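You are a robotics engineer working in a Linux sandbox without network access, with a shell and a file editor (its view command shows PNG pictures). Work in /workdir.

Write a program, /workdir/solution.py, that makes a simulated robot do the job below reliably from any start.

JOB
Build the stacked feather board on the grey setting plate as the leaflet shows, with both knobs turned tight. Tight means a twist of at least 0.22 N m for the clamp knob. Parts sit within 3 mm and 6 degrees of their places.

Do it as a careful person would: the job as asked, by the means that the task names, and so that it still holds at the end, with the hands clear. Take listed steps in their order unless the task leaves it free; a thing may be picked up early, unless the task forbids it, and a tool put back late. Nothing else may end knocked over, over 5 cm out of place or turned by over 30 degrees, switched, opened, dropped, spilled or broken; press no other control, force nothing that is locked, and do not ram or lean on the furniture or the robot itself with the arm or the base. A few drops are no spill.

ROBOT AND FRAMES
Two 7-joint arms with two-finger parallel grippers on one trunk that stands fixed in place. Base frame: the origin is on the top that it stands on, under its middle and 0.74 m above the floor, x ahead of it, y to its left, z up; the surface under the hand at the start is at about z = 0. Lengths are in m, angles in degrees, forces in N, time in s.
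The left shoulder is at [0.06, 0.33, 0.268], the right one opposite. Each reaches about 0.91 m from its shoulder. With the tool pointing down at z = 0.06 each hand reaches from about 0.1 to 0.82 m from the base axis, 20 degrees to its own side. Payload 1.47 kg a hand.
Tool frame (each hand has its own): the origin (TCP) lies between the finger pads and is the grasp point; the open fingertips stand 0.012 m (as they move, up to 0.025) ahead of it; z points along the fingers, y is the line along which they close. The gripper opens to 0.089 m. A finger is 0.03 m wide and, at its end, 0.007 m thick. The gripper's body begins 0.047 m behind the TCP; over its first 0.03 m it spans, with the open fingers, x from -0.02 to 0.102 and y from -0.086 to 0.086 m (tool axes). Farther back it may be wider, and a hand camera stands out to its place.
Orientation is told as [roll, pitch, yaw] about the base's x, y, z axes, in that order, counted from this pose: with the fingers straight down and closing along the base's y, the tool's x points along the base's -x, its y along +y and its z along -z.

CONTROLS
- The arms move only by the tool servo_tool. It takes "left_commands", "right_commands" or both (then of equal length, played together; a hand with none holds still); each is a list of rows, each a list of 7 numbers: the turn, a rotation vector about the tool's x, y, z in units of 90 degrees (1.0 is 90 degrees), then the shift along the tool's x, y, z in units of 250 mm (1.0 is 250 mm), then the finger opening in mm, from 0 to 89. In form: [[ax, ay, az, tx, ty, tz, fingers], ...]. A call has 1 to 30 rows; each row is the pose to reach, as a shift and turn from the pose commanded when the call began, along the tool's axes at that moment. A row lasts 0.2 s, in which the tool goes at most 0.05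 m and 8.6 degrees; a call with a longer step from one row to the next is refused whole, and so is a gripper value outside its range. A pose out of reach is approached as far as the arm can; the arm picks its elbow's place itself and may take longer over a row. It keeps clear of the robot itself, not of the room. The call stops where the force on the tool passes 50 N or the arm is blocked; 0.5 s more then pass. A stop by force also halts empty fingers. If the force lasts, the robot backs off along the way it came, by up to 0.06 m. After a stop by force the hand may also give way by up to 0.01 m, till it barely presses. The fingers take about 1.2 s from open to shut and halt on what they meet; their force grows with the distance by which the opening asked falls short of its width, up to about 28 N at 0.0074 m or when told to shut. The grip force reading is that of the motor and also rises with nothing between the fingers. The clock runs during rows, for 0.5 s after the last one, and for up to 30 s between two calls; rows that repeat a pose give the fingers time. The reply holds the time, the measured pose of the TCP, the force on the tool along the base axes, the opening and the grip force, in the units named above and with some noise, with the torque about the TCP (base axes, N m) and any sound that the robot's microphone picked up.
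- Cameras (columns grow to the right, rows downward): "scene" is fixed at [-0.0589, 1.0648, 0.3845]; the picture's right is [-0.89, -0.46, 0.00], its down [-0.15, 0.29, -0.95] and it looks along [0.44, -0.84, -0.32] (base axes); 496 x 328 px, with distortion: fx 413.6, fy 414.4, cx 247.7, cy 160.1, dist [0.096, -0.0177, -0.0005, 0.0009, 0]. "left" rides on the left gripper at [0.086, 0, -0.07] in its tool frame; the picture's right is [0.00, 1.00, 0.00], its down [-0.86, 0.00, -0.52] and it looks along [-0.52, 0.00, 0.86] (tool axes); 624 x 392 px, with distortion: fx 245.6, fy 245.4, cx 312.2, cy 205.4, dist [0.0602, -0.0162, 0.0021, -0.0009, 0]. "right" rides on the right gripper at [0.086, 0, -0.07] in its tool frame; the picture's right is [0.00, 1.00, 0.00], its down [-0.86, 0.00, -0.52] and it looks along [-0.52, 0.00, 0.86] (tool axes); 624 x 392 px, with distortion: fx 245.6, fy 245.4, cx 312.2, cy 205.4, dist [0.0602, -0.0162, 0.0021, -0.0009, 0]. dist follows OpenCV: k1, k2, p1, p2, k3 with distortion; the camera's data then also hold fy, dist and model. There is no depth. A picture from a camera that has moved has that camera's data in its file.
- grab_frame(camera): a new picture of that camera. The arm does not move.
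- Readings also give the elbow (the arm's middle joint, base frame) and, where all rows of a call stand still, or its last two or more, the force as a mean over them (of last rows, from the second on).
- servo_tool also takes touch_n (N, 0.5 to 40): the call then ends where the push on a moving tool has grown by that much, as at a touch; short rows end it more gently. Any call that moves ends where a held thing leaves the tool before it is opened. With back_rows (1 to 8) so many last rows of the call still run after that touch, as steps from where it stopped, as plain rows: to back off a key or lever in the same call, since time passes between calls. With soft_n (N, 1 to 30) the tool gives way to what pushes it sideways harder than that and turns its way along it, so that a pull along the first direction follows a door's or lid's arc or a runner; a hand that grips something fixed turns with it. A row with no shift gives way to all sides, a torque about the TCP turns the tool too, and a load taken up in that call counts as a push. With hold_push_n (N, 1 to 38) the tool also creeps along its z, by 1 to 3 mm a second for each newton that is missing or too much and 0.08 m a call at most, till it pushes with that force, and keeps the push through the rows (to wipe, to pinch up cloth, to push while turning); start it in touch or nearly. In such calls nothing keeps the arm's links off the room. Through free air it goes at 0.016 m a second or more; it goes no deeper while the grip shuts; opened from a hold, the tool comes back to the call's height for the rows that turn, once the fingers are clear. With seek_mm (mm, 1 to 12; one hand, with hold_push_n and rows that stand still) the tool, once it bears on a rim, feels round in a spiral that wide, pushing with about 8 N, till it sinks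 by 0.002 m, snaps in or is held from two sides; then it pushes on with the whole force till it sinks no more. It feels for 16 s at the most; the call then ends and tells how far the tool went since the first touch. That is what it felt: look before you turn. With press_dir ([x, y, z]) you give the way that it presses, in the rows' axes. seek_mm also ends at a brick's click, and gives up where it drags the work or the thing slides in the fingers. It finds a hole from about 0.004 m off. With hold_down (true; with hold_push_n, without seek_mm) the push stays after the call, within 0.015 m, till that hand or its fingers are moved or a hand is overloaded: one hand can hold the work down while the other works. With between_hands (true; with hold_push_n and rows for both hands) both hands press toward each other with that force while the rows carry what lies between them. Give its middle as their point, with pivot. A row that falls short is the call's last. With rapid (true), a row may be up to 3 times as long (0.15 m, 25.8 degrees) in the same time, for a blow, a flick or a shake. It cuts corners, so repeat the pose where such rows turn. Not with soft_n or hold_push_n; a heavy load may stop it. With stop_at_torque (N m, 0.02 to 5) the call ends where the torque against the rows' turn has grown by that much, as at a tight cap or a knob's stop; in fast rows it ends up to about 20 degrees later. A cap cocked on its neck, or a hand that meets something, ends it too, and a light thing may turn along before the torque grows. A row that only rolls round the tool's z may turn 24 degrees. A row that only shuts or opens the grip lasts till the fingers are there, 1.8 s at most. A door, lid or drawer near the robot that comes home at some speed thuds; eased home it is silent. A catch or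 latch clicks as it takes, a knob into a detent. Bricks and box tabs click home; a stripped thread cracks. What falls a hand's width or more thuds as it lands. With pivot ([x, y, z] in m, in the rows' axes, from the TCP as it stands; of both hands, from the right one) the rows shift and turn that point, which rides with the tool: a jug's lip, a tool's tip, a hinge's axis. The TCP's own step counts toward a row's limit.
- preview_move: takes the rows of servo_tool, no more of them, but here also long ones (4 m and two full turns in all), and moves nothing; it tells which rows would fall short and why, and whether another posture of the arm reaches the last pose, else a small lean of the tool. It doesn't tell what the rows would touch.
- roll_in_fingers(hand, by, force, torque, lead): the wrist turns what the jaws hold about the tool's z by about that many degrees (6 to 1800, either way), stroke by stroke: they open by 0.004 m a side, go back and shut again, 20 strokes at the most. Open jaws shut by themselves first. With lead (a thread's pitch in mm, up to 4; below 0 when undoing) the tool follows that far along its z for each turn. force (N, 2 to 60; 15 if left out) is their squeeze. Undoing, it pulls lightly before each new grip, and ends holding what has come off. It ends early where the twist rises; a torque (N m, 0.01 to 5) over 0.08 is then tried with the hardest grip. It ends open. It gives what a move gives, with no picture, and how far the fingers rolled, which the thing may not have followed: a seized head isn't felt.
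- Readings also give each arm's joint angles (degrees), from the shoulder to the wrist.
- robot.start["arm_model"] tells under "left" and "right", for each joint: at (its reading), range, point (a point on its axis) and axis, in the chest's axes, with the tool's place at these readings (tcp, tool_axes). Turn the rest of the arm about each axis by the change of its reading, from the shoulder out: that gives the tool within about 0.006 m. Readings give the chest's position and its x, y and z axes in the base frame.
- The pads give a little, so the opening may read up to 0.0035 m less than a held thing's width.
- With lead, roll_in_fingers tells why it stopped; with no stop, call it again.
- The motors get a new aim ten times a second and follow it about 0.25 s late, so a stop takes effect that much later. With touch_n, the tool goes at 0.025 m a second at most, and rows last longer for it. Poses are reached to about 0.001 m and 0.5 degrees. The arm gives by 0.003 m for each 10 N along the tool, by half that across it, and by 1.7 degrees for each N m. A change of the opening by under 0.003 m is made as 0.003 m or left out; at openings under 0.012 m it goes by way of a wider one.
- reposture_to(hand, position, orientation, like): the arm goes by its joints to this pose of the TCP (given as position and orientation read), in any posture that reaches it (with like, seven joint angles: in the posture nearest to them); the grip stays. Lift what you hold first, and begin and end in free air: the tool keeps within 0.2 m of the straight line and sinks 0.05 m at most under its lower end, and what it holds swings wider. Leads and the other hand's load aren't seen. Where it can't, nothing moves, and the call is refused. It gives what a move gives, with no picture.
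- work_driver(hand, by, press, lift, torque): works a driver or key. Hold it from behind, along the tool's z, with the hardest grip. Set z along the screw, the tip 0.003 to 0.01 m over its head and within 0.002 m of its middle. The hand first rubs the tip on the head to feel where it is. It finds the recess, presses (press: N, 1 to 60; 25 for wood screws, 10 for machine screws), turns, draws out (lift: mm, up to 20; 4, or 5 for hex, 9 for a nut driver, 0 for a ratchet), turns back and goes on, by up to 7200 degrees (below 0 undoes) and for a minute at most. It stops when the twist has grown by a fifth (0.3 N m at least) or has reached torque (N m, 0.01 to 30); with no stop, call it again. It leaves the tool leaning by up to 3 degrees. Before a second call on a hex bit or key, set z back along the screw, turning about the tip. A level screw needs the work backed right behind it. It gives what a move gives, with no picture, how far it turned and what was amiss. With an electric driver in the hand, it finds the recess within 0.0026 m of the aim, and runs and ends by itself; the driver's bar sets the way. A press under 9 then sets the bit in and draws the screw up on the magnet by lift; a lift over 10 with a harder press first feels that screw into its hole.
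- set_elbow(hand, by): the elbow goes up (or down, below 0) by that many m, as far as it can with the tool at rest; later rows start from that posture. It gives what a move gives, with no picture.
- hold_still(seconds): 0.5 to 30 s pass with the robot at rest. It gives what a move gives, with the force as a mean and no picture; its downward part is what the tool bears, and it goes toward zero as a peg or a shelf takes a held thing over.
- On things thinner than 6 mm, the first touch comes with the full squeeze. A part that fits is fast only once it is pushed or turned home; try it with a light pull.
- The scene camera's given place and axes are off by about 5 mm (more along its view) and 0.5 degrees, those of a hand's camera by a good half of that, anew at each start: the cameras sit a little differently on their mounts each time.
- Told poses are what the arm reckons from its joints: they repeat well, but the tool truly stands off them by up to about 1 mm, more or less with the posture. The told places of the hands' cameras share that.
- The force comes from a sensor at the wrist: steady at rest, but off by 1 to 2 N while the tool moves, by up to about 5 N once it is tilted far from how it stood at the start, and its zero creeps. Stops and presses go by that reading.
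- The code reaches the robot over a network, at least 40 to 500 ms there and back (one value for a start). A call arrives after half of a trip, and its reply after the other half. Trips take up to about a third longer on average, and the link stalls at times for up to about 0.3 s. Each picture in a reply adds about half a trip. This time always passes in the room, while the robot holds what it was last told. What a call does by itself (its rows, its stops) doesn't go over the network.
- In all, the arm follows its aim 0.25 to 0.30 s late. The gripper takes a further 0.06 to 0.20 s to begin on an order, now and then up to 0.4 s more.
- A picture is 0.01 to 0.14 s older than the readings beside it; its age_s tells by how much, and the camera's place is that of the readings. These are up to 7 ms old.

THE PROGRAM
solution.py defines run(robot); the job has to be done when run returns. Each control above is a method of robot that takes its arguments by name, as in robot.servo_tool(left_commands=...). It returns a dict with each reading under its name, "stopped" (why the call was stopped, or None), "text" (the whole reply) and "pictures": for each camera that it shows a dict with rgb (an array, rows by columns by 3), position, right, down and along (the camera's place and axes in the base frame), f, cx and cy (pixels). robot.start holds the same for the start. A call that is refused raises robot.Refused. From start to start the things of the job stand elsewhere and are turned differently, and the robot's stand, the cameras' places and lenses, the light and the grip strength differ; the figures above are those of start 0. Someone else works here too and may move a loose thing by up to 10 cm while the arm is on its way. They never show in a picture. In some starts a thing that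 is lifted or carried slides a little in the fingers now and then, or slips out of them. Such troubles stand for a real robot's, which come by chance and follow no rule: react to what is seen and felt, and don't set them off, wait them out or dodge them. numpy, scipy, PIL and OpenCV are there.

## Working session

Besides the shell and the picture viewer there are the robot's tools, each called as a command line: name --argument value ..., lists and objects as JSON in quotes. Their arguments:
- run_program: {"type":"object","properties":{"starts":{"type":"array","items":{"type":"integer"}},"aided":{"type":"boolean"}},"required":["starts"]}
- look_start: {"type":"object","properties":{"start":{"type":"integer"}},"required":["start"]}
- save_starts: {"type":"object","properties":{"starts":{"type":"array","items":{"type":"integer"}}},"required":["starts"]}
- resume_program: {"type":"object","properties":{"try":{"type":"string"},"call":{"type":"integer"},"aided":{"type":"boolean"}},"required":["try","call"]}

Start 0 reads:
t: 0.0
left_position: [0.4043, 0.2255, 0.2801]
left_orientation: [0.0, 0.0, 0.1]
left_ft_force: [0.0, 0.0, 0.0]
left_moment: [0.0, 0.0, 0.0]
left_opening: 0.0888
left_finger_force: 0.0
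left_joint angles: [81.4, -40.1, -49.5, 129.0, -29.8, 81.0, -135.2]
left_elbow: [0.0749, 0.497, 0.5142]
right_position: [0.4552, -0.0838, 0.2678]
right_orientation: [0.0, 0.0, 0.0]
right_ft_force: [0.0, 0.0, 0.0]
right_moment: [0.0, 0.0, 0.0]
right_opening: 0.0888
right_finger_force: 0.1
right_joint angles: [26.3, -2.1, 5.5, 112.7, 0.2, 69.5, -148.3]
right_elbow: [0.0951, -0.3071, 0.5631]
chest position: [-0.0, 0.0001, 0.2679]
chest axes: [[1.0, 0.0004, 0.0], [-0.0004, 1.0, 0.0], [0.0, 0.0, 1.0]]
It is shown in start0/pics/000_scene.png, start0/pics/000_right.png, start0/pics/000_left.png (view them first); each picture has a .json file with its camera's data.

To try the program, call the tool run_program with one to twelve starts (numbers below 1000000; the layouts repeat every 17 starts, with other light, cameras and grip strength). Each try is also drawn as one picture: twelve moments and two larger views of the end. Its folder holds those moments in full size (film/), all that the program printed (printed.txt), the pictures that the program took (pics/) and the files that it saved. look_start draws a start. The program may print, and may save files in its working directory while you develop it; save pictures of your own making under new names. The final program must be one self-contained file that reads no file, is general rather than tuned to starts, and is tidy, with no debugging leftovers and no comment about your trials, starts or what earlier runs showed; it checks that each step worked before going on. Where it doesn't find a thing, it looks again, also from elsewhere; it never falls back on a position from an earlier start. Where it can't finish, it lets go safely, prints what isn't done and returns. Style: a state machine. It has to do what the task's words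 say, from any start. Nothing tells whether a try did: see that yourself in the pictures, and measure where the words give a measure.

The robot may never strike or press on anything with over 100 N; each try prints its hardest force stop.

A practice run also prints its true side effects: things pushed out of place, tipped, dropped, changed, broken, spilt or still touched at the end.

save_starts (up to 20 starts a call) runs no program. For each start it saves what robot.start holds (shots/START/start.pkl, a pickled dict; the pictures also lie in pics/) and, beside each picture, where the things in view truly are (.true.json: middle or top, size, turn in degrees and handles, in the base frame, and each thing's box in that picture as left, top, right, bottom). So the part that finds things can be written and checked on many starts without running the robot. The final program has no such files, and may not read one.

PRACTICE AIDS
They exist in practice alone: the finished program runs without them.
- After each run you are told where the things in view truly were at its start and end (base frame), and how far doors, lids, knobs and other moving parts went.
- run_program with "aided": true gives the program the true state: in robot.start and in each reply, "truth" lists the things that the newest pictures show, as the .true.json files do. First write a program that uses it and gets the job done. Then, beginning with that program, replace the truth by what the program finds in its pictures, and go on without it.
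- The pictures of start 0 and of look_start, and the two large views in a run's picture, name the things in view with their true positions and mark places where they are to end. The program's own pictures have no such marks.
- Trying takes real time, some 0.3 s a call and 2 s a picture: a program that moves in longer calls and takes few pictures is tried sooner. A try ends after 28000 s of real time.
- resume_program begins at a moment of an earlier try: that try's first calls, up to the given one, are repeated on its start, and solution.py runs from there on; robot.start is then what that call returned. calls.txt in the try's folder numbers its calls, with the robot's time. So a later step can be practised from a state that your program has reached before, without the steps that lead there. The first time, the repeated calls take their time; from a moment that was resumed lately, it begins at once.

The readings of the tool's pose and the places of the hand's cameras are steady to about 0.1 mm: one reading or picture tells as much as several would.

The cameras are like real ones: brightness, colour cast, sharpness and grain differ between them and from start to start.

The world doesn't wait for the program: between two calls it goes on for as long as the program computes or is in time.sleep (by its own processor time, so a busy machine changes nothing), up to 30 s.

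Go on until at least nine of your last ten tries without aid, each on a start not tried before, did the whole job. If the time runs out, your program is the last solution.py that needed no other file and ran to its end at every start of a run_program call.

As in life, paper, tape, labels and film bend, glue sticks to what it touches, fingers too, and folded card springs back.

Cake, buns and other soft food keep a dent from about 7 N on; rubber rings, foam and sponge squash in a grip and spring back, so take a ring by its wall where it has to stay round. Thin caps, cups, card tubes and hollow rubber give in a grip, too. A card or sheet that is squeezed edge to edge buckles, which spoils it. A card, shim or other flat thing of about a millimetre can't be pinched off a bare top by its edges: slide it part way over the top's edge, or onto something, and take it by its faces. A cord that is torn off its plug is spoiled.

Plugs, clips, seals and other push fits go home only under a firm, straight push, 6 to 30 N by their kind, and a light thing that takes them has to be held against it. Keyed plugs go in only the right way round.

```bash
cd /workdir; ls -laR . | head -60; cat start0/pics/*.json
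```

```text
.:
total 16
drwxr-xr-x  4 agent agent 4096 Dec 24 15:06 .
drwxr-xr-x 22 root  root  4096 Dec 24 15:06 ..
drwxr-xr-x  2 agent agent 4096 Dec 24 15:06 pics
drwxr-xr-x  3 agent agent 4096 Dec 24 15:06 start0

./pics:
total 8
drwxr-xr-x 2 agent agent 4096 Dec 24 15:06 .
drwxr-xr-x 4 agent agent 4096 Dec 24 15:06 ..

./start0:
total 12
drwxr-xr-x 3 agent agent 4096 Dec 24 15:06 .
drwxr-xr-x 4 agent agent 4096 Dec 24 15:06 ..
drwxr-xr-x 2 agent agent 4096 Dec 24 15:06 pics

./start0/pics:
total 940
drwxr-xr-x 2 agent agent   4096 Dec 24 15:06 .
drwxr-xr-x 3 agent agent   4096 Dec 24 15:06 ..
-rw-r--r-- 1 agent agent    272 Jan  1  1970 000_left.json
-rw-r--r-- 1 agent agent 325353 Jan  1  1970 000_left.png
-rw-r--r-- 1 agent agent    274 Jan  1  1970 000_right.json
-rw-r--r-- 1 agent agent 361829 Jan  1  1970 000_right.png
-rw-r--r-- 1 agent agent    278 Jan  1  1970 000_scene.json
-rw-r--r-- 1 agent agent 249816 Jan  1  1970 000_scene.png
{"position": [0.3175, 0.2254, 0.3491], "right": [-0.0018, 1.0, -0.0], "down": [0.8561, 0.0016, 0.5169], "along": [0.5169, 0.0008, -0.8561], "f": 245.6, "cx": 312.2, "cy": 205.4, "fy": 245.4, "dist": [0.0602, -0.0162, 0.0021, -0.0009, 0], "model": "radial", "age_s": 0.049}{"position": [0.3704, -0.0844, 0.3386], "right": [-0.0009, 1.0, -0.001], "down": [0.8566, 0.0013, 0.516], "along": [0.516, -0.0004, -0.8566], "f": 245.6, "cx": 312.2, "cy": 205.4, "fy": 245.4, "dist": [0.0602, -0.0162, 0.0021, -0.0009, 0], "model": "radial", "age_s": 0.019}{"position": [-0.0589, 1.0648, 0.3845], "right": [-0.8867, -0.4624, 0.0], "down": [-0.1487, 0.2851, -0.9469], "along": [0.4379, -0.8396, -0.3215], "f": 413.6, "cx": 247.7, "cy": 160.1, "fy": 414.4, "dist": [0.096, -0.0177, -0.0005, 0.0009, 0], "model": "radial", "age_s": 0.027}
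```

View /workdir/start0/pics/000_scene.png

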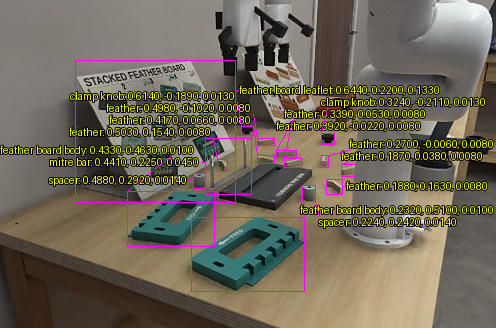

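View /workdir/start0/pics/000_right.png

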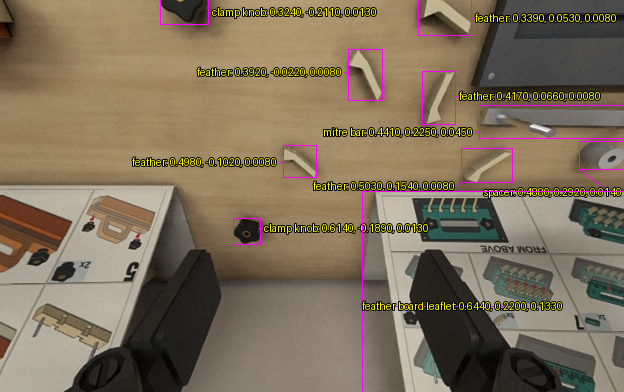

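View /workdir/start0/pics/000_left.png

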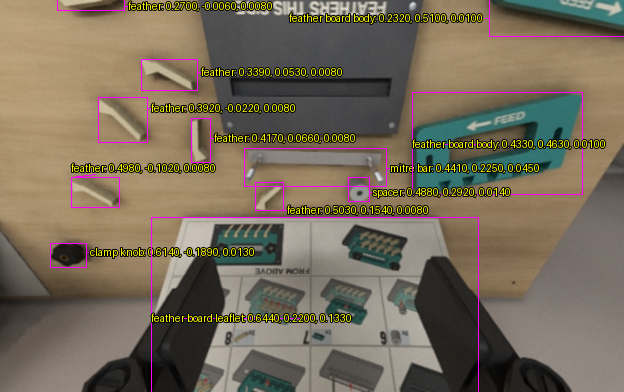

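save_starts --starts '[0,1,2,3,4,5,6,7,8,9,10,11,12,13,14,15,16]'

```text
shots/0: start.pkl, pics/000_scene.true.json, pics/000_right.true.json, pics/000_left.true.json
shots/1: start.pkl, pics/000_scene.true.json, pics/000_right.true.json, pics/000_left.true.json
shots/2: start.pkl, pics/000_scene.true.json, pics/000_right.true.json, pics/000_left.true.json
shots/3: start.pkl, pics/000_scene.true.json, pics/000_right.true.json, pics/000_left.true.json
shots/4: start.pkl, pics/000_scene.true.json, pics/000_right.true.json, pics/000_left.true.json
shots/5: start.pkl, pics/000_scene.true.json, pics/000_right.true.json, pics/000_left.true.json
shots/6: start.pkl, pics/000_scene.true.json, pics/000_right.true.json, pics/000_left.true.json
shots/7: start.pkl, pics/000_scene.true.json, pics/000_right.true.json, pics/000_left.true.json
shots/8: start.pkl, pics/000_scene.true.json, pics/000_right.true.json, pics/000_left.true.json
shots/9: start.pkl, pics/000_scene.true.json, pics/000_right.true.json, pics/000_left.true.json
shots/10: start.pkl, pics/000_scene.true.json, pics/000_right.true.json, pics/000_left.true.json
shots/11: start.pkl, pics/000_scene.true.json, pics/000_right.true.json, pics/000_left.true.json
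shots/12: start.pkl, pics/000_scene.true.json, pics/000_right.true.json, pics/000_left.true.json
shots/13: start.pkl, pics/000_scene.true.json, pics/000_right.true.json, pics/000_left.true.json
shots/14: start.pkl, pics/000_scene.true.json, pics/000_right.true.json, pics/000_left.true.json
shots/15: start.pkl, pics/000_scene.true.json, pics/000_right.true.json, pics/000_left.true.json
shots/16: start.pkl, pics/000_scene.true.json, pics/000_right.true.json, pics/000_left.true.json
```

```bash
cd /workdir; nproc; free -g; python3 -V; python3 -c "import cv2,scipy,numpy;print(cv2.__version__,scipy.__version__,numpy.__version__)"; pip list 2>/dev/null
```

```text
2
               total        used        free      shared  buff/cache   available
Mem:               3           0           3           0           0           3
Swap:              0           0           0
Python 3.13.15
4.12.0 1.16.1 2.3.5
```

```bash
cd /workdir; ls -R shots/0; cat shots/0/pics/000_scene.true.json; echo; python3 -c "
import pickle
d=pickle.load(open('shots/0/start.pkl','rb'))
for k,v in d.items():
    if k=='pictures':
        for c,p in v.items(): print(c,{a:(b if a!='rgb' else b.shape) for a,b in p.items()})
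    else: print(k,v)
"
```

```text
shots/0:
pics
start.pkl

shots/0/pics:
000_left.json
000_left.png
000_left.true.json
000_right.json
000_right.png
000_right.true.json
000_scene.json
000_scene.png
000_scene.true.json
{"time_s": 0.0, "things": [{"name": "mitre bar", "centre": [0.441, 0.225, 0.045], "size": [0.19, 0.019, 0.089], "yaw": -91.0, "tilt": 0, "foot_top_z": [0.0, 0.089], "box": [205, 138, 251, 194]}, {"name": "feather board body", "centre": [0.232, 0.51, 0.01], "size": [0.19, 0.11, 0.019], "yaw": -99.0, "tilt": 0, "foot_top_z": [0.0, 0.019], "box": [191, 217, 304, 291]}, {"name": "feather", "centre": [0.392, -0.022, 0.008], "size": [0.032, 0.049, 0.016], "yaw": 152.0, "tilt": 0, "foot_top_z": [0.0, 0.016], "box": [276, 150, 296, 157]}, {"name": "feather", "centre": [0.503, 0.154, 0.008], "size": [0.032, 0.049, 0.016], "yaw": -108.0, "tilt": 0, "foot_top_z": [0.0, 0.016], "box": [217, 159, 227, 171]}, {"name": "feather", "centre": [0.339, 0.053, 0.008], "size": [0.032, 0.049, 0.016], "yaw": -179.0, "tilt": 0, "foot_top_z": [0.0, 0.016], "box": [284, 158, 301, 167]}, {"name": "feather", "centre": [0.188, 0.163, 0.008], "size": [0.032, 0.049, 0.016], "yaw": -107.0, "tilt": 0, "foot_top_z": [0.0, 0.016], "box": [326, 179, 342, 194]}, {"name": "feather board body", "centre": [0.433, 0.463, 0.01], "size": [0.19, 0.11, 0.019], "yaw": 103.0, "tilt": 0, "foot_top_z": [0.0, 0.019], "box": [127, 191, 214, 246]}, {"name": "feather", "centre": [0.417, 0.066, 0.008], "size": [0.032, 0.049, 0.016], "yaw": -73.0, "tilt": 0, "foot_top_z": [0.0, 0.016], "box": [257, 155, 274, 163]}, {"name": "feather", "centre": [0.187, 0.038, 0.008], "size": [0.032, 0.049, 0.016], "yaw": 179.0, "tilt": 0, "foot_top_z": [0.0, 0.016], "box": [341, 164, 355, 176]}, {"name": "feather", "centre": [0.27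, -0.006, 0.008], "size": [0.032, 0.049, 0.016], "yaw": 37.0, "tilt": 0, "foot_top_z": [0.0, 0.016], "box": [321, 155, 328, 167]}, {"name": "feather", "centre": [0.498, -0.102, 0.008], "size": [0.032, 0.049, 0.016], "yaw": 166.0, "tilt": 0, "foot_top_z": [0.0, 0.016], "box": [257, 138, 274, 145]}, {"name": "spacer", "centre": [0.224, 0.242, 0.014], "size": [0.028, 0.028, 0.028], "yaw": -171.0, "tilt": 0, "foot_top_z": [0.0, 0.028], "box": [302, 185, 315, 201]}, {"name": "spacer", "centre": [0.488, 0.292, 0.014], "size": [0.028, 0.028, 0.028], "yaw": -143.0, "tilt": 0, "foot_top_z": [0.0, 0.028], "box": [193, 173, 205, 188]}, {"name": "clamp knob", "centre": [0.324, -0.211, 0.013], "size": [0.04, 0.042, 0.025], "yaw": 79.0, "tilt": 0, "foot_top_z": [0.0, 0.025], "box": [321, 133, 334, 144]}, {"name": "clamp knob", "centre": [0.614, -0.189, 0.013], "size": [0.04, 0.042, 0.025], "yaw": 53.0, "tilt": 0, "foot_top_z": [0.0, 0.025], "box": [241, 126, 253, 135]}, {"name": "feather board leaflet", "centre": [0.644, 0.22, 0.133], "size": [0.42, 0.193, 0.265], "yaw": -90.0, "tilt": 0, "foot_top_z": [0.0, 0.265], "box": [75, 60, 235, 202]}]}
stopped None
text t: 0.0
left_position: [0.4043, 0.2255, 0.2801]
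left_orientation: [0.0, 0.0, 0.1]
left_ft_force: [0.0, 0.0, 0.0]
left_moment: [0.0, 0.0, 0.0]
left_opening: 0.0888
left_finger_force: 0.0
left_joint angles: [81.4, -40.1, -49.5, 129.0, -29.8, 81.0, -135.2]
left_elbow: [0.0749, 0.497, 0.5142]
right_position: [0.4552, -0.0838, 0.2678]
right_orientation: [0.0, 0.0, 0.0]
right_ft_force: [0.0, 0.0, 0.0]
right_moment: [0.0, 0.0, 0.0]
right_opening: 0.0888
right_finger_force: 0.1
right_joint angles: [26.3, -2.1, 5.5, 112.7, 0.2, 69.5, -148.3]
right_elbow: [0.0951, -0.3071, 0.5631]
chest position: [-0.0, 0.0001, 0.2679]
chest axes: [[1.0, 0.0004, 0.0], [-0.0004, 1.0, 0.0], [0.0, 0.0, 1.0]]
t 0.0
left_position [0.4043, 0.2255, 0.2801]
left_orientation [0.0, 0.0, 0.1]
left_ft_force [0.0, 0.0, 0.0]
left_moment [0.0, 0.0, 0.0]
left_opening 0.0888
left_finger_force 0.0
left_joint angles [81.4, -40.1, -49.5, 129.0, -29.8, 81.0, -135.2]
left_elbow [0.0749, 0.497, 0.5142]
right_position [0.4552, -0.0838, 0.2678]
right_orientation [0.0, 0.0, 0.0]
right_ft_force [0.0, 0.0, 0.0]
right_moment [0.0, 0.0, 0.0]
right_opening 0.0888
right_finger_force 0.1
right_joint angles [26.3, -2.1, 5.5, 112.7, 0.2, 69.5, -148.3]
right_elbow [0.0951, -0.3071, 0.5631]
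chest position [-0.0, 0.0001, 0.2679]
chest axes [[1.0, 0.0004, 0.0], [-0.0004, 1.0, 0.0], [0.0, 0.0, 1.0]]
scene {'position': array([-0.0589,  1.0648,  0.3845]), 'right': array([-0.8867, -0.4624,  0.    ]), 'down': array([-0.1487,  0.2851, -0.9469]), 'along': array([ 0.4379, -0.8396, -0.3215]), 'f': 413.6, 'cx': 247.7, 'cy': 160.1, 'fy': 414.4, 'dist': array([ 0.096 , -0.0177, -0.0005,  0.0009,  0.    ]), 'model': 'radial', 'age_s': 0.027, 'rgb': (328, 496, 3)}
right {'position': array([ 0.3704, -0.0844,  0.3386]), 'right': array([-9.e-04,  1.e+00, -1.e-03]), 'down': array([0.8566, 0.0013, 0.516 ]), 'along': array([ 5.160e-01, -4.000e-04, -8.566e-01]), 'f': 245.6, 'cx': 312.2, 'cy': 205.4, 'fy': 245.4, 'dist': array([ 0.0602, -0.0162,  0.0021, -0.0009,  0.    ]), 'model': 'radial', 'age_s': 0.019, 'rgb': (392, 624, 3)}
left {'position': array([0.3175, 0.2254, 0.3491]), 'right': array([-0.0018,  1.    , -0.    ]), 'down': array([0.8561, 0.0016, 0.5169]), 'along': array([ 5.169e-01,  8.000e-04, -8.561e-01]), 'f': 245.6, 'cx': 312.2, 'cy': 205.4, 'fy': 245.4, 'dist': array([ 0.0602, -0.0162,  0.0021, -0.0009,  0.    ]), 'model': 'radial', 'age_s': 0.049, 'rgb': (392, 624, 3)}
arm_model {'left': {'at': [81.43, -40.1, -49.49, 129.02, -29.77, 80.97, -135.21], 'range': [[-175.0, 175.0], [-116.0, 118.0], [-175.0, 175.0], [-3.0, 181.0], [-175.0, 175.0], [-95.0, 178.0], [-175.0, 175.0]], 'point': [[0.06, 0.33, 0.0], [0.06, 0.33, 0.0], [0.0319, 0.5166, 0.2242], [0.0752, 0.4968, 0.2461], [0.3502, 0.2787, 0.259], [0.3502, 0.2787, 0.259], [0.4043, 0.2253, 0.162]], 'axis': [[0.0, 0.0, -1.0], [0.9888, 0.1489, 0.0], [0.0959, -0.6369, -0.765], [0.5557, 0.6719, -0.4897], [-0.702, 0.6948, 0.1566], [0.7035, 0.7107, 0.0009], [-0.0009, -0.0004, 1.0]], 'slides': [False, False, False, False, False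, False, False], 'tcp': [0.4044, 0.2253, 0.0122], 'tool_axes': [[-1.0, -0.0014, -0.0009], [-0.0014, 1.0, 0.0004], [0.0009, 0.0004, -1.0]]}, 'right': {'at': [26.32, -2.12, 5.49, 112.69, 0.21, 69.46, -148.28], 'range': [[-175.0, 175.0], [-116.0, 118.0], [-175.0, 175.0], [-3.0, 181.0], [-175.0, 175.0], [-95.0, 178.0], [-175.0, 175.0]], 'point': [[0.06, -0.33, 0.0], [0.06, -0.33, 0.0], [0.0503, -0.3348, 0.2928], [0.0949, -0.3071, 0.2948], [0.3906, -0.1239, 0.2469], [0.3906, -0.1239, 0.2469], [0.4552, -0.084, 0.1499]], 'axis': [[0.0, 0.0, 1.0], [-0.4433, 0.8964, 0.0], [-0.0331, -0.0164, 0.9993], [-0.527, 0.8498, -0.0035], [0.7963, 0.4923, -0.3515], [-0.5259, 0.8505, -0.0001], [-0.0005, -0.0004, -1.0]], 'slides': [False, False, False, False, False, False, False], 'tcp': [0.4551, -0.0841, 0.0001], 'tool_axes': [[-1.0, -0.0003, 0.0005], [-0.0003, 1.0, -0.0004], [-0.0005, -0.0004, -1.0]]}}
```

```bash
cd /workdir; mkdir -p v; python3 -c "
import pickle,cv2,numpy as np
for s in [0,1,2,3]:
  d=pickle.load(open(f'shots/{s}/start.pkl','rb'))
  for c,p in d['pictures'].items():
    im=p['rgb'][...,::-1]
    if c!='scene': im=im[::-1,::-1]
    cv2.imwrite(f'v/s{s}_{c}.png',cv2.resize(im,None,fx=2.5,fy=2.5,interpolation=cv2.INTER_CUBIC))
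"
```

```text
(no output)
```

View /workdir/v/s0_scene.png

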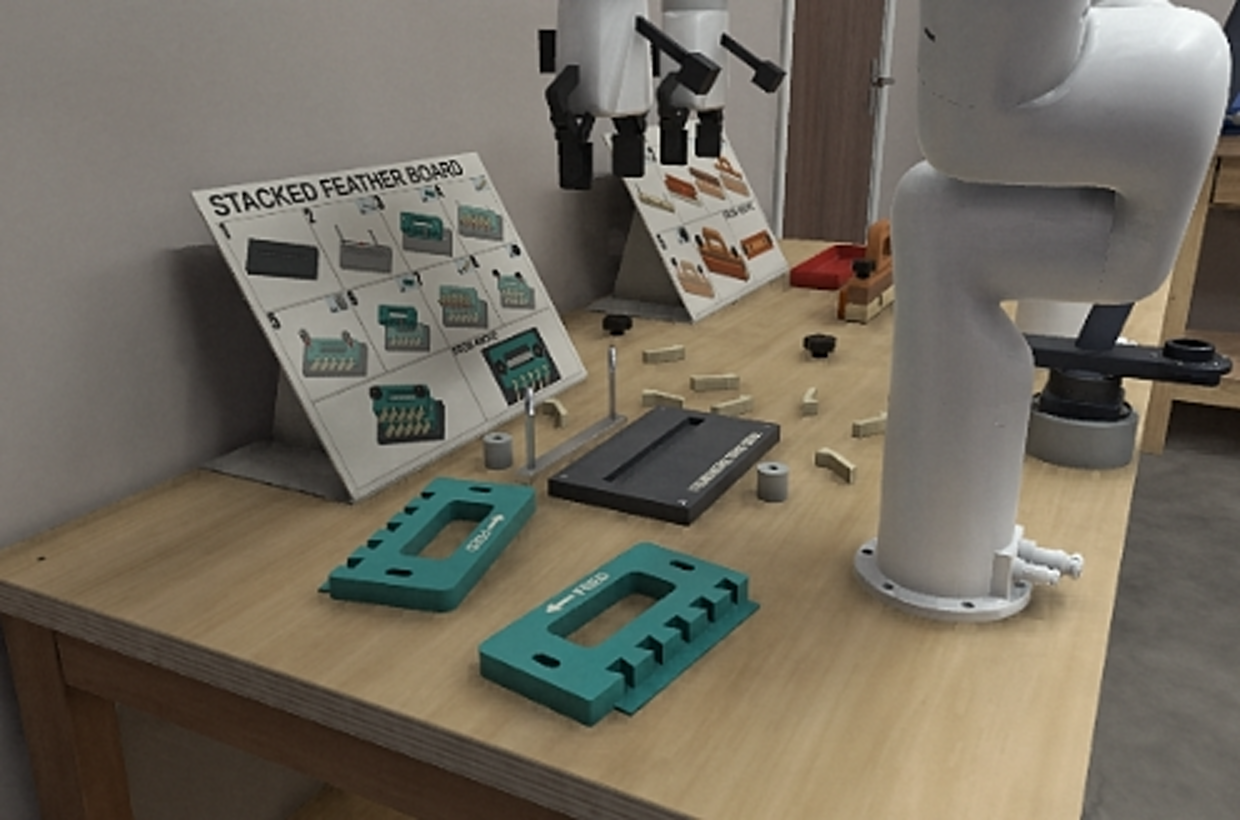

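View /workdir/v/s0_left.png

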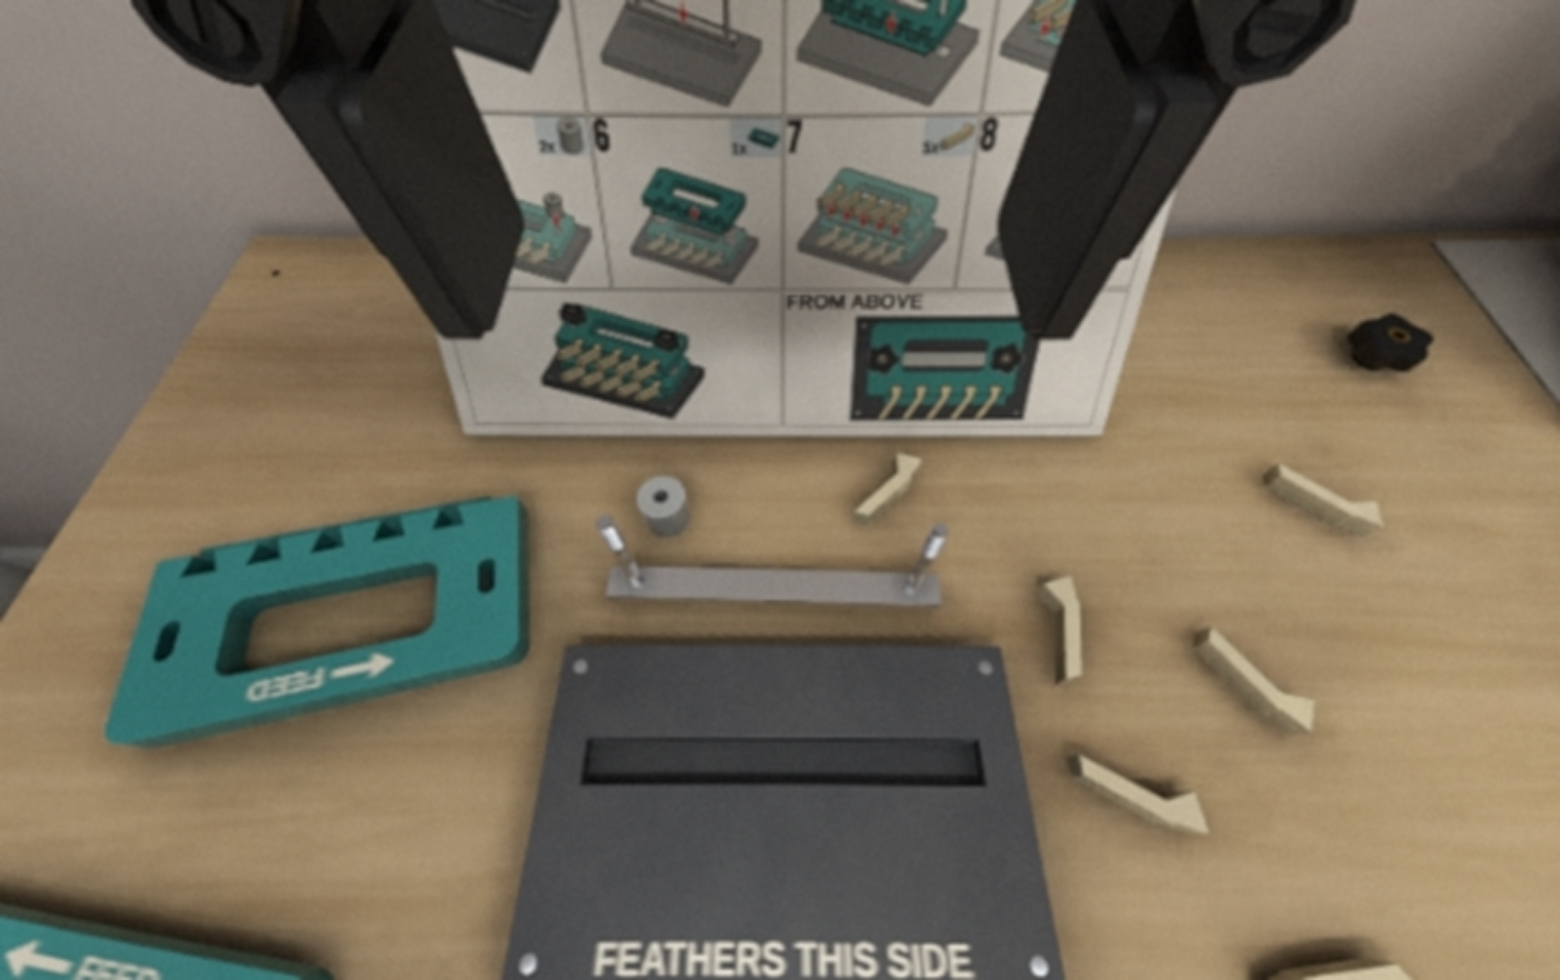

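```bash
cd /workdir; python3 -c "
import json,glob
for s in range(17):
  things={}
  for c in ['scene','left','right']:
    for t in json.load(open(f'shots/{s}/pics/000_{c}.true.json'))['things']:
      things[(t['name'],tuple(t['centre']))]=t
  print('start',s)
  by={}
  for (n,c),t in sorted(things.items()):
    by.setdefault(n,[]).append(t)
  for n,l in by.items():
    print('  ',n,len(l),l[0]['size'],' '.join('(%.3f,%.3f,%d%s)'%(t['centre'][0],t['centre'][1],t['yaw'],'' if t['tilt']==0 else ' tilt%d'%t['tilt']) for t in l), [k for k in l[0] if k not in ('name','centre','size','yaw','tilt','foot_top_z','box')])
"
python3 -c "
import pickle,cv2,numpy as np
ims=[]
for s in range(17):
  d=pickle.load(open(f'/workdir/shots/{s}/start.pkl','rb'))
  print(s,d['left_position'],d['right_position'],d['left_orientation'],d['right_orientation'],d['chest position'],d['pictures']['scene']['position'],d['pictures']['scene']['rgb'].shape,d['pictures']['left']['rgb'].shape,d['pictures']['left']['f'],d['pictures']['right']['f'])
  ims.append(cv2.resize(d['pictures']['scene']['rgb'][...,::-1],(496,328)))
ims.append(ims[0]*0)
cv2.imwrite('/workdir/v/scenes1.png',np.vstack([np.hstack(ims[i*3:i*3+3]) for i in range(3)]))
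cv2.imwrite('/workdir/v/scenes2.png',np.vstack([np.hstack(ims[i*3:i*3+3]) for i in range(3,6)]))
"
```

```text
start 0
   clamp knob 2 [0.04, 0.042, 0.025] (0.324,-0.211,79) (0.614,-0.189,53) []
   feather 8 [0.032, 0.049, 0.016] (0.187,0.038,179) (0.188,0.163,-107) (0.270,-0.006,37) (0.339,0.053,-179) (0.392,-0.022,152) (0.417,0.066,-73) (0.498,-0.102,166) (0.503,0.154,-108) []
   feather board body 2 [0.19, 0.11, 0.019] (0.232,0.510,-99) (0.433,0.463,103) []
   feather board leaflet 1 [0.42, 0.193, 0.265] (0.644,0.220,-90) []
   mitre bar 1 [0.19, 0.019, 0.089] (0.441,0.225,-91) []
   spacer 2 [0.028, 0.028, 0.028] (0.224,0.242,-171) (0.488,0.292,-143) []
start 1
   clamp knob 2 [0.04, 0.042, 0.025] (0.161,0.233,-126) (0.633,-0.033,-12) []
   feather 9 [0.032, 0.049, 0.016] (0.207,0.106,-24) (0.211,0.354,-71) (0.317,-0.138,16) (0.343,0.042,68) (0.389,-0.078,-178) (0.473,-0.050,174) (0.482,0.140,166) (0.522,-0.130,85) (0.619,0.044,129) []
   feather board body 2 [0.19, 0.11, 0.019] (0.219,0.496,37) (0.415,0.524,-99) []
   mitre bar 1 [0.19, 0.019, 0.089] (0.463,0.310,-85) []
   spacer 2 [0.028, 0.028, 0.028] (0.417,0.078,53) (0.446,0.014,41) []
start 2
   clamp knob 2 [0.04, 0.042, 0.025] (0.279,0.111,18) (0.432,-0.023,-87) []
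   feather 9 [0.032, 0.049, 0.016] (0.203,-0.090,-37) (0.213,0.204,-1) (0.356,0.139,-177) (0.368,0.221,95) (0.422,0.060,-43) (0.489,0.132,-62) (0.499,0.304,-15) (0.527,-0.076,-96) (0.559,-0.009,-59) []
   feather board body 2 [0.19, 0.11, 0.019] (0.140,0.506,-137) (0.386,0.674,-87) []
   mitre bar 1 [0.19, 0.019, 0.089] (0.437,0.291,-98) []
   spacer 2 [0.028, 0.028, 0.028] (0.333,0.002,90) (0.589,0.120,-65) []
start 3
   clamp knob 1 [0.04, 0.042, 0.025] (0.429,-0.203,131) []
   feather 10 [0.032, 0.049, 0.016] (0.108,-0.044,-121) (0.169,0.234,-84) (0.220,-0.006,143) (0.255,-0.304,135) (0.259,-0.105,-162) (0.342,-0.031,31) (0.440,0.043,104) (0.507,0.173,152) (0.510,-0.255,16) (0.614,-0.114,-49) []
   feather board body 2 [0.19, 0.11, 0.019] (0.229,0.396,20) (0.418,0.431,-92) []
   mitre bar 1 [0.19, 0.019, 0.089] (0.448,0.202,-93) []
   spacer 2 [0.028, 0.028, 0.028] (0.500,0.005,172) (0.635,-0.050,173) []
start 4
   clamp knob 2 [0.04, 0.042, 0.025] (0.461,-0.112,70) (0.486,-0.233,-30) []
   feather 9 [0.032, 0.049, 0.016] (0.211,-0.205,53) (0.222,0.057,-162) (0.237,-0.124,-57) (0.292,-0.360,-10) (0.295,-0.216,-126) (0.327,-0.114,-107) (0.427,-0.349,-103) (0.492,-0.025,-2) (0.497,0.087,171) []
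   feather board body 2 [0.19, 0.11, 0.019] (0.207,0.284,89) (0.380,0.385,67) []
   mitre bar 1 [0.19, 0.019, 0.089] (0.438,0.093,-88) []
   spacer 2 [0.028, 0.028, 0.028] (0.362,-0.221,114) (0.545,-0.306,-5) []
start 5
   clamp knob 2 [0.04, 0.042, 0.025] (0.284,0.009,-81) (0.516,0.045,60) []
   feather 9 [0.032, 0.049, 0.016] (0.102,0.201,-34) (0.203,0.362,-2) (0.205,0.045,-29) (0.265,0.215,-87) (0.346,0.116,-137) (0.374,0.243,179) (0.464,0.124,97) (0.469,0.300,-89) (0.541,0.172,-154) []
   feather board body 2 [0.19, 0.11, 0.019] (0.200,0.742,-53) (0.539,0.782,-19) []
   mitre bar 1 [0.19, 0.019, 0.089] (0.460,0.478,-93) []
   spacer 2 [0.028, 0.028, 0.028] (0.300,0.310,46) (0.499,0.617,-9) []
start 6
   clamp knob 1 [0.04, 0.042, 0.025] (0.367,0.083,-35) []
   feather 10 [0.032, 0.049, 0.016] (0.136,0.143,115) (0.142,0.077,-2) (0.168,0.293,-50) (0.184,-0.096,-89) (0.246,-0.027,-52) (0.265,0.055,-176) (0.266,-0.112,-150) (0.325,-0.224,34) (0.381,-0.007,-175) (0.546,-0.080,-93) []
   feather board body 2 [0.19, 0.11, 0.019] (0.153,0.487,-89) (0.361,0.497,106) []
   mitre bar 1 [0.19, 0.019, 0.089] (0.425,0.271,-100) []
   spacer 2 [0.028, 0.028, 0.028] (0.091,-0.032,-123) (0.424,0.119,169) []
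start 7
   clamp knob 1 [0.04, 0.042, 0.025] (0.397,-0.160,17) []
   feather 9 [0.032, 0.049, 0.016] (0.240,-0.063,42) (0.288,-0.166,32) (0.327,-0.261,109) (0.350,-0.094,103) (0.435,-0.249,-58) (0.478,-0.022,-15) (0.494,-0.141,-41) (0.527,-0.250,-49) (0.546,-0.328,-157) []
   feather board body 2 [0.19, 0.11, 0.019] (0.264,0.364,-91) (0.421,0.406,-106) []
   handle knob 1 [0.033, 0.034, 0.025] (0.330,-0.719,-90) []
   mitre bar 1 [0.19, 0.019, 0.089] (0.489,0.124,-84) []
   pusher handle 1 [0.24, 0.03, 0.076] (0.330,-0.620,-90) []
   riser 1 [0.24, 0.03, 0.026] (0.330,-0.620,-90) []
start 8
   clamp knob 2 [0.04, 0.042, 0.025] (0.191,-0.337,-14) (0.425,-0.291,-14) []
   feather 8 [0.032, 0.049, 0.016] (0.141,0.030,175) (0.189,-0.429,126) (0.238,-0.186,-128) (0.279,-0.268,102) (0.300,-0.398,-175) (0.351,-0.328,-86) (0.461,-0.216,-34) (0.518,-0.335,-42) []
   feather board body 1 [0.19, 0.11, 0.019] (0.377,0.203,-41) []
   feather board leaflet 1 [0.42, 0.193, 0.265] (0.644,-0.030,-90) []
   handle knob 1 [0.033, 0.034, 0.025] (0.330,-0.673,-90) []
   mitre bar 1 [0.19, 0.019, 0.089] (0.451,-0.015,-79) []
   spacer 2 [0.028, 0.028, 0.028] (0.454,-0.482,-156) (0.512,0.041,81) []
start 9
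   clamp knob 2 [0.04, 0.042, 0.025] (0.475,0.219,9) (0.586,0.204,136) []
   feather 9 [0.032, 0.049, 0.016] (0.098,0.422,-44) (0.141,0.257,157) (0.224,0.442,38) (0.241,0.118,139) (0.302,0.373,17) (0.324,0.223,-24) (0.398,0.196,-173) (0.407,0.335,151) (0.501,0.322,21) []
   feather board body 2 [0.19, 0.11, 0.019] (0.119,0.697,-7) (0.411,0.842,-86) []
   mitre bar 1 [0.19, 0.019, 0.089] (0.457,0.625,-104) []
   spacer 2 [0.028, 0.028, 0.028] (0.437,0.418,41) (0.492,0.466,-158) []
start 10
   clamp knob 1 [0.04, 0.042, 0.025] (0.482,0.415,88) []
   feather 10 [0.032, 0.049, 0.016] (0.142,0.267,178) (0.147,0.598,-100) (0.164,0.483,-155) (0.254,0.356,-103) (0.305,0.222,-23) (0.350,0.095,175) (0.372,0.345,-22) (0.440,0.289,-116) (0.441,0.113,-108) (0.536,0.175,78) []
   feather board body 2 [0.19, 0.11, 0.019] (0.154,0.808,-101) (0.390,0.837,-105) []
   mitre bar 1 [0.19, 0.019, 0.089] (0.447,0.592,-88) []
   spacer 2 [0.028, 0.028, 0.028] (0.222,0.508,93) (0.492,0.644,178) []
start 11
   clamp knob 1 [0.04, 0.042, 0.025] (0.346,-0.374,-52) []
   feather 10 [0.032, 0.049, 0.016] (0.115,0.007,128) (0.209,-0.263,74) (0.226,0.100,-15) (0.241,-0.398,-99) (0.275,-0.178,15) (0.346,-0.304,-64) (0.359,-0.075,80) (0.392,-0.193,-89) (0.505,-0.279,-145) (0.569,-0.354,-176) []
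   feather board body 2 [0.19, 0.11, 0.019] (0.261,0.302,170) (0.514,0.393,-152) []
   mitre bar 1 [0.19, 0.019, 0.089] (0.456,0.042,-100) []
   spacer 2 [0.028, 0.028, 0.028] (0.102,-0.228,-19) (0.220,-0.027,91) []
start 12
   clamp knob 2 [0.04, 0.042, 0.025] (0.326,-0.213,-47) (0.455,0.208,-155) []
   feather 7 [0.032, 0.049, 0.016] (0.230,-0.070,122) (0.269,0.053,138) (0.307,-0.140,-139) (0.376,-0.024,151) (0.403,-0.132,57) (0.479,-0.063,-153) (0.607,-0.053,103) []
   feather board body 2 [0.19, 0.11, 0.019] (0.213,0.482,-124) (0.401,0.504,-102) []
   feather board leaflet 1 [0.42, 0.193, 0.265] (0.594,0.220,-90) []
   handle knob 1 [0.033, 0.034, 0.025] (0.280,-0.423,-90) []
   mitre bar 1 [0.19, 0.019, 0.089] (0.392,0.234,-87) []
   spacer 2 [0.028, 0.028, 0.028] (0.178,0.237,-163) (0.364,0.045,46) []
start 13
   clamp knob 1 [0.04, 0.042, 0.025] (0.338,-0.083,-85) []
   feather 10 [0.032, 0.049, 0.016] (0.108,0.152,-64) (0.130,0.051,-42) (0.171,-0.020,-107) (0.175,-0.220,75) (0.190,0.213,-125) (0.259,-0.218,57) (0.260,-0.034,-4) (0.355,0.058,122) (0.373,-0.149,-115) (0.437,-0.247,-105) []
   feather board body 2 [0.19, 0.11, 0.019] (0.125,0.485,10) (0.378,0.497,178) []
   mitre bar 1 [0.19, 0.019, 0.089] (0.423,0.236,-102) []
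   spacer 2 [0.028, 0.028, 0.028] (0.326,-0.005,-128) (0.428,0.089,-159) []
start 14
   clamp knob 1 [0.04, 0.042, 0.025] (0.492,0.348,173) []
   feather 10 [0.032, 0.049, 0.016] (0.083,0.217,-167) (0.119,0.070,-138) (0.164,-0.161,179) (0.175,0.228,9) (0.246,-0.092,5) (0.282,0.030,170) (0.353,0.079,-161) (0.404,0.003,-12) (0.470,-0.003,-69) (0.492,0.116,84) []
   feather board body 2 [0.19, 0.11, 0.019] (0.198,0.519,-65) (0.453,0.563,-87) []
   mitre bar 1 [0.19, 0.019, 0.089] (0.436,0.295,-93) []
   spacer 2 [0.028, 0.028, 0.028] (0.369,-0.184,57) (0.572,-0.073,-154) []
start 15
   clamp knob 1 [0.04, 0.042, 0.025] (0.455,-0.054,-52) []
   feather 10 [0.032, 0.049, 0.016] (0.198,0.191,142) (0.240,-0.166,-116) (0.245,-0.265,25) (0.272,0.043,16) (0.278,-0.063,143) (0.349,0.008,117) (0.395,-0.238,22) (0.446,-0.150,-54) (0.486,0.032,102) (0.601,-0.072,116) []
   feather board body 2 [0.19, 0.11, 0.019] (0.236,0.507,-146) (0.450,0.438,-104) []
   mitre bar 1 [0.19, 0.019, 0.089] (0.442,0.211,-96) []
   spacer 2 [0.028, 0.028, 0.028] (0.181,0.292,149) (0.499,0.097,68) []
start 16
   clamp knob 2 [0.04, 0.042, 0.025] (0.331,0.017,111) (0.408,0.130,103) []
   feather 9 [0.032, 0.049, 0.016] (0.099,-0.019,-71) (0.210,0.233,96) (0.211,-0.185,-131) (0.217,0.038,-162) (0.296,0.089,148) (0.408,-0.052,55) (0.450,0.051,134) (0.500,0.337,178) (0.511,-0.041,3) []
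   feather board body 2 [0.19, 0.11, 0.019] (0.147,0.568,-99) (0.336,0.535,59) []
   mitre bar 1 [0.19, 0.019, 0.089] (0.453,0.276,-89) []
   spacer 2 [0.028, 0.028, 0.028] (0.303,-0.080,7) (0.391,-0.223,-133) []
0 [0.4043, 0.2255, 0.2801] [0.4552, -0.0838, 0.2678] [0.0, 0.0, 0.1] [0.0, 0.0, 0.0] [-0.0, 0.0001, 0.2679] [-0.0589  1.0648  0.3845] (328, 496, 3) (392, 624, 3) 245.6 245.6
1 [0.3684, 0.5246, 0.3336] [0.4582, 0.0639, 0.2407] [0.0, 0.0, 0.1] [0.0, 0.0, 0.0] [-0.0003, -0.0, 0.2679] [-0.0635  0.8488  0.759 ] (328, 496, 3) (392, 624, 3) 245.6 245.6
2 [0.3787, 0.4273, 0.3086] [0.3888, 0.0478, 0.349] [0.0, 0.0, -0.1] [0.1, -0.1, -0.1] [0.0001, 0.0002, 0.2679] [0.1186 1.1432 0.6813] (328, 496, 3) (392, 624, 3) 245.6 245.6
3 [0.4264, 0.1807, 0.2603] [0.4161, -0.2034, 0.3213] [0.0, 0.0, 0.1] [0.0, 0.0, 0.0] [0.0001, -0.0, 0.2681] [0.1544 0.8598 0.7358] (328, 496, 3) (392, 624, 3) 245.6 245.6
4 [0.3904, 0.0368, 0.3237] [0.4457, -0.4603, 0.297] [-0.1, -0.1, 0.1] [-0.1, 0.0, 0.0] [0.0001, 0.0002, 0.268] [-0.0111  0.8068  0.7427] (328, 496, 3) (392, 624, 3) 245.6 245.6
5 [0.4512, 0.4674, 0.3177] [0.3855, 0.0664, 0.2985] [0.0, 0.0, 0.0] [0.0, -0.1, 0.0] [-0.0001, 0.0001, 0.2679] [-0.0288 -0.1565  0.8547] (328, 496, 3) (392, 624, 3) 245.6 245.6
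6 [0.3866, 0.2542, 0.3057] [0.3824, -0.0849, 0.326] [0.0, -0.1, 0.0] [0.0, 0.2, -0.2] [0.0001, -0.0001, 0.268] [0.0279 0.1109 1.0823] (328, 496, 3) (392, 624, 3) 245.6 245.6
7 [0.3858, 0.062, 0.3194] [0.2766, -0.6667, 0.2555] [-0.3, 0.0, 0.0] [0.0, 0.0, 0.0] [-0.0, 0.0, 0.2681] [-0.0543  0.7451  0.7474] (328, 496, 3) (392, 624, 3) 245.6 245.6
8 [0.463, -0.0177, 0.3313] [0.4044, -0.4034, 0.2733] [0.1, -0.2, -0.1] [0.0, 0.0, 0.0] [-0.0, 0.0001, 0.2678] [-0.0677 -0.7547  0.7643] (328, 496, 3) (392, 624, 3) 245.6 245.6
9 [0.3727, 0.521, 0.3394] [0.4629, 0.0096, 0.326] [0.0, -0.1, 0.0] [0.0, 0.0, 0.0] [0.0001, -0.0, 0.268] [-0.0557  1.0725  0.8434] (328, 496, 3) (392, 624, 3) 245.6 245.6
10 [0.0684, 0.7305, 0.3493] [0.4612, 0.036, 0.2685] [0.0, 0.0, 0.1] [0.0, 0.0, 0.1] [0.0001, -0.0001, 0.268] [-0.0188  1.1206  0.8659] (328, 496, 3) (392, 624, 3) 245.6 245.6
11 [0.3907, -0.0278, 0.3156] [0.4312, -0.4736, 0.255] [0.1, 0.0, 0.1] [0.1, 0.1, 0.1] [0.0001, -0.0001, 0.2679] [ 0.1888 -0.9434  0.4309] (328, 496, 3) (392, 624, 3) 245.6 245.6
12 [0.4111, 0.2126, 0.3209] [0.3827, -0.0818, 0.2998] [0.0, -0.1, 0.0] [0.0, 0.0, 0.1] [-0.0, -0.0, 0.268] [-0.0245  0.9134  0.6508] (328, 496, 3) (392, 624, 3) 245.6 245.6
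13 [0.4289, 0.1724, 0.3079] [0.4311, -0.1685, 0.2867] [0.0, 0.1, 0.0] [0.0, -0.1, 0.0] [0.0, 0.0, 0.268] [-0.294  -0.3953  0.8087] (328, 496, 3) (392, 624, 3) 245.6 245.6
14 [0.4268, 0.4783, 0.2466] [0.4908, 0.0666, 0.2766] [0.0, 0.0, 0.1] [0.0, 0.0, 0.0] [0.0001, 0.0001, 0.268] [-0.1469 -0.1936  0.9768] (328, 496, 3) (392, 624, 3) 245.6 245.6
15 [0.3766, 0.1078, 0.3028] [0.3788, -0.2654, 0.3492] [-0.1, 0.0, 0.1] [-0.1, 0.0, -0.1] [-0.0002, 0.0, 0.2679] [0.0033 0.9344 0.6855] (328, 496, 3) (392, 624, 3) 245.6 245.6
16 [0.44, 0.3839, 0.25] [0.5333, 0.0224, 0.2604] [0.0, 0.0, 0.0] [0.0, 0.0, -0.1] [-0.0001, 0.0001, 0.2679] [-0.1915 -0.0075  1.4293] (328, 496, 3) (392, 624, 3) 245.6 245.6
```

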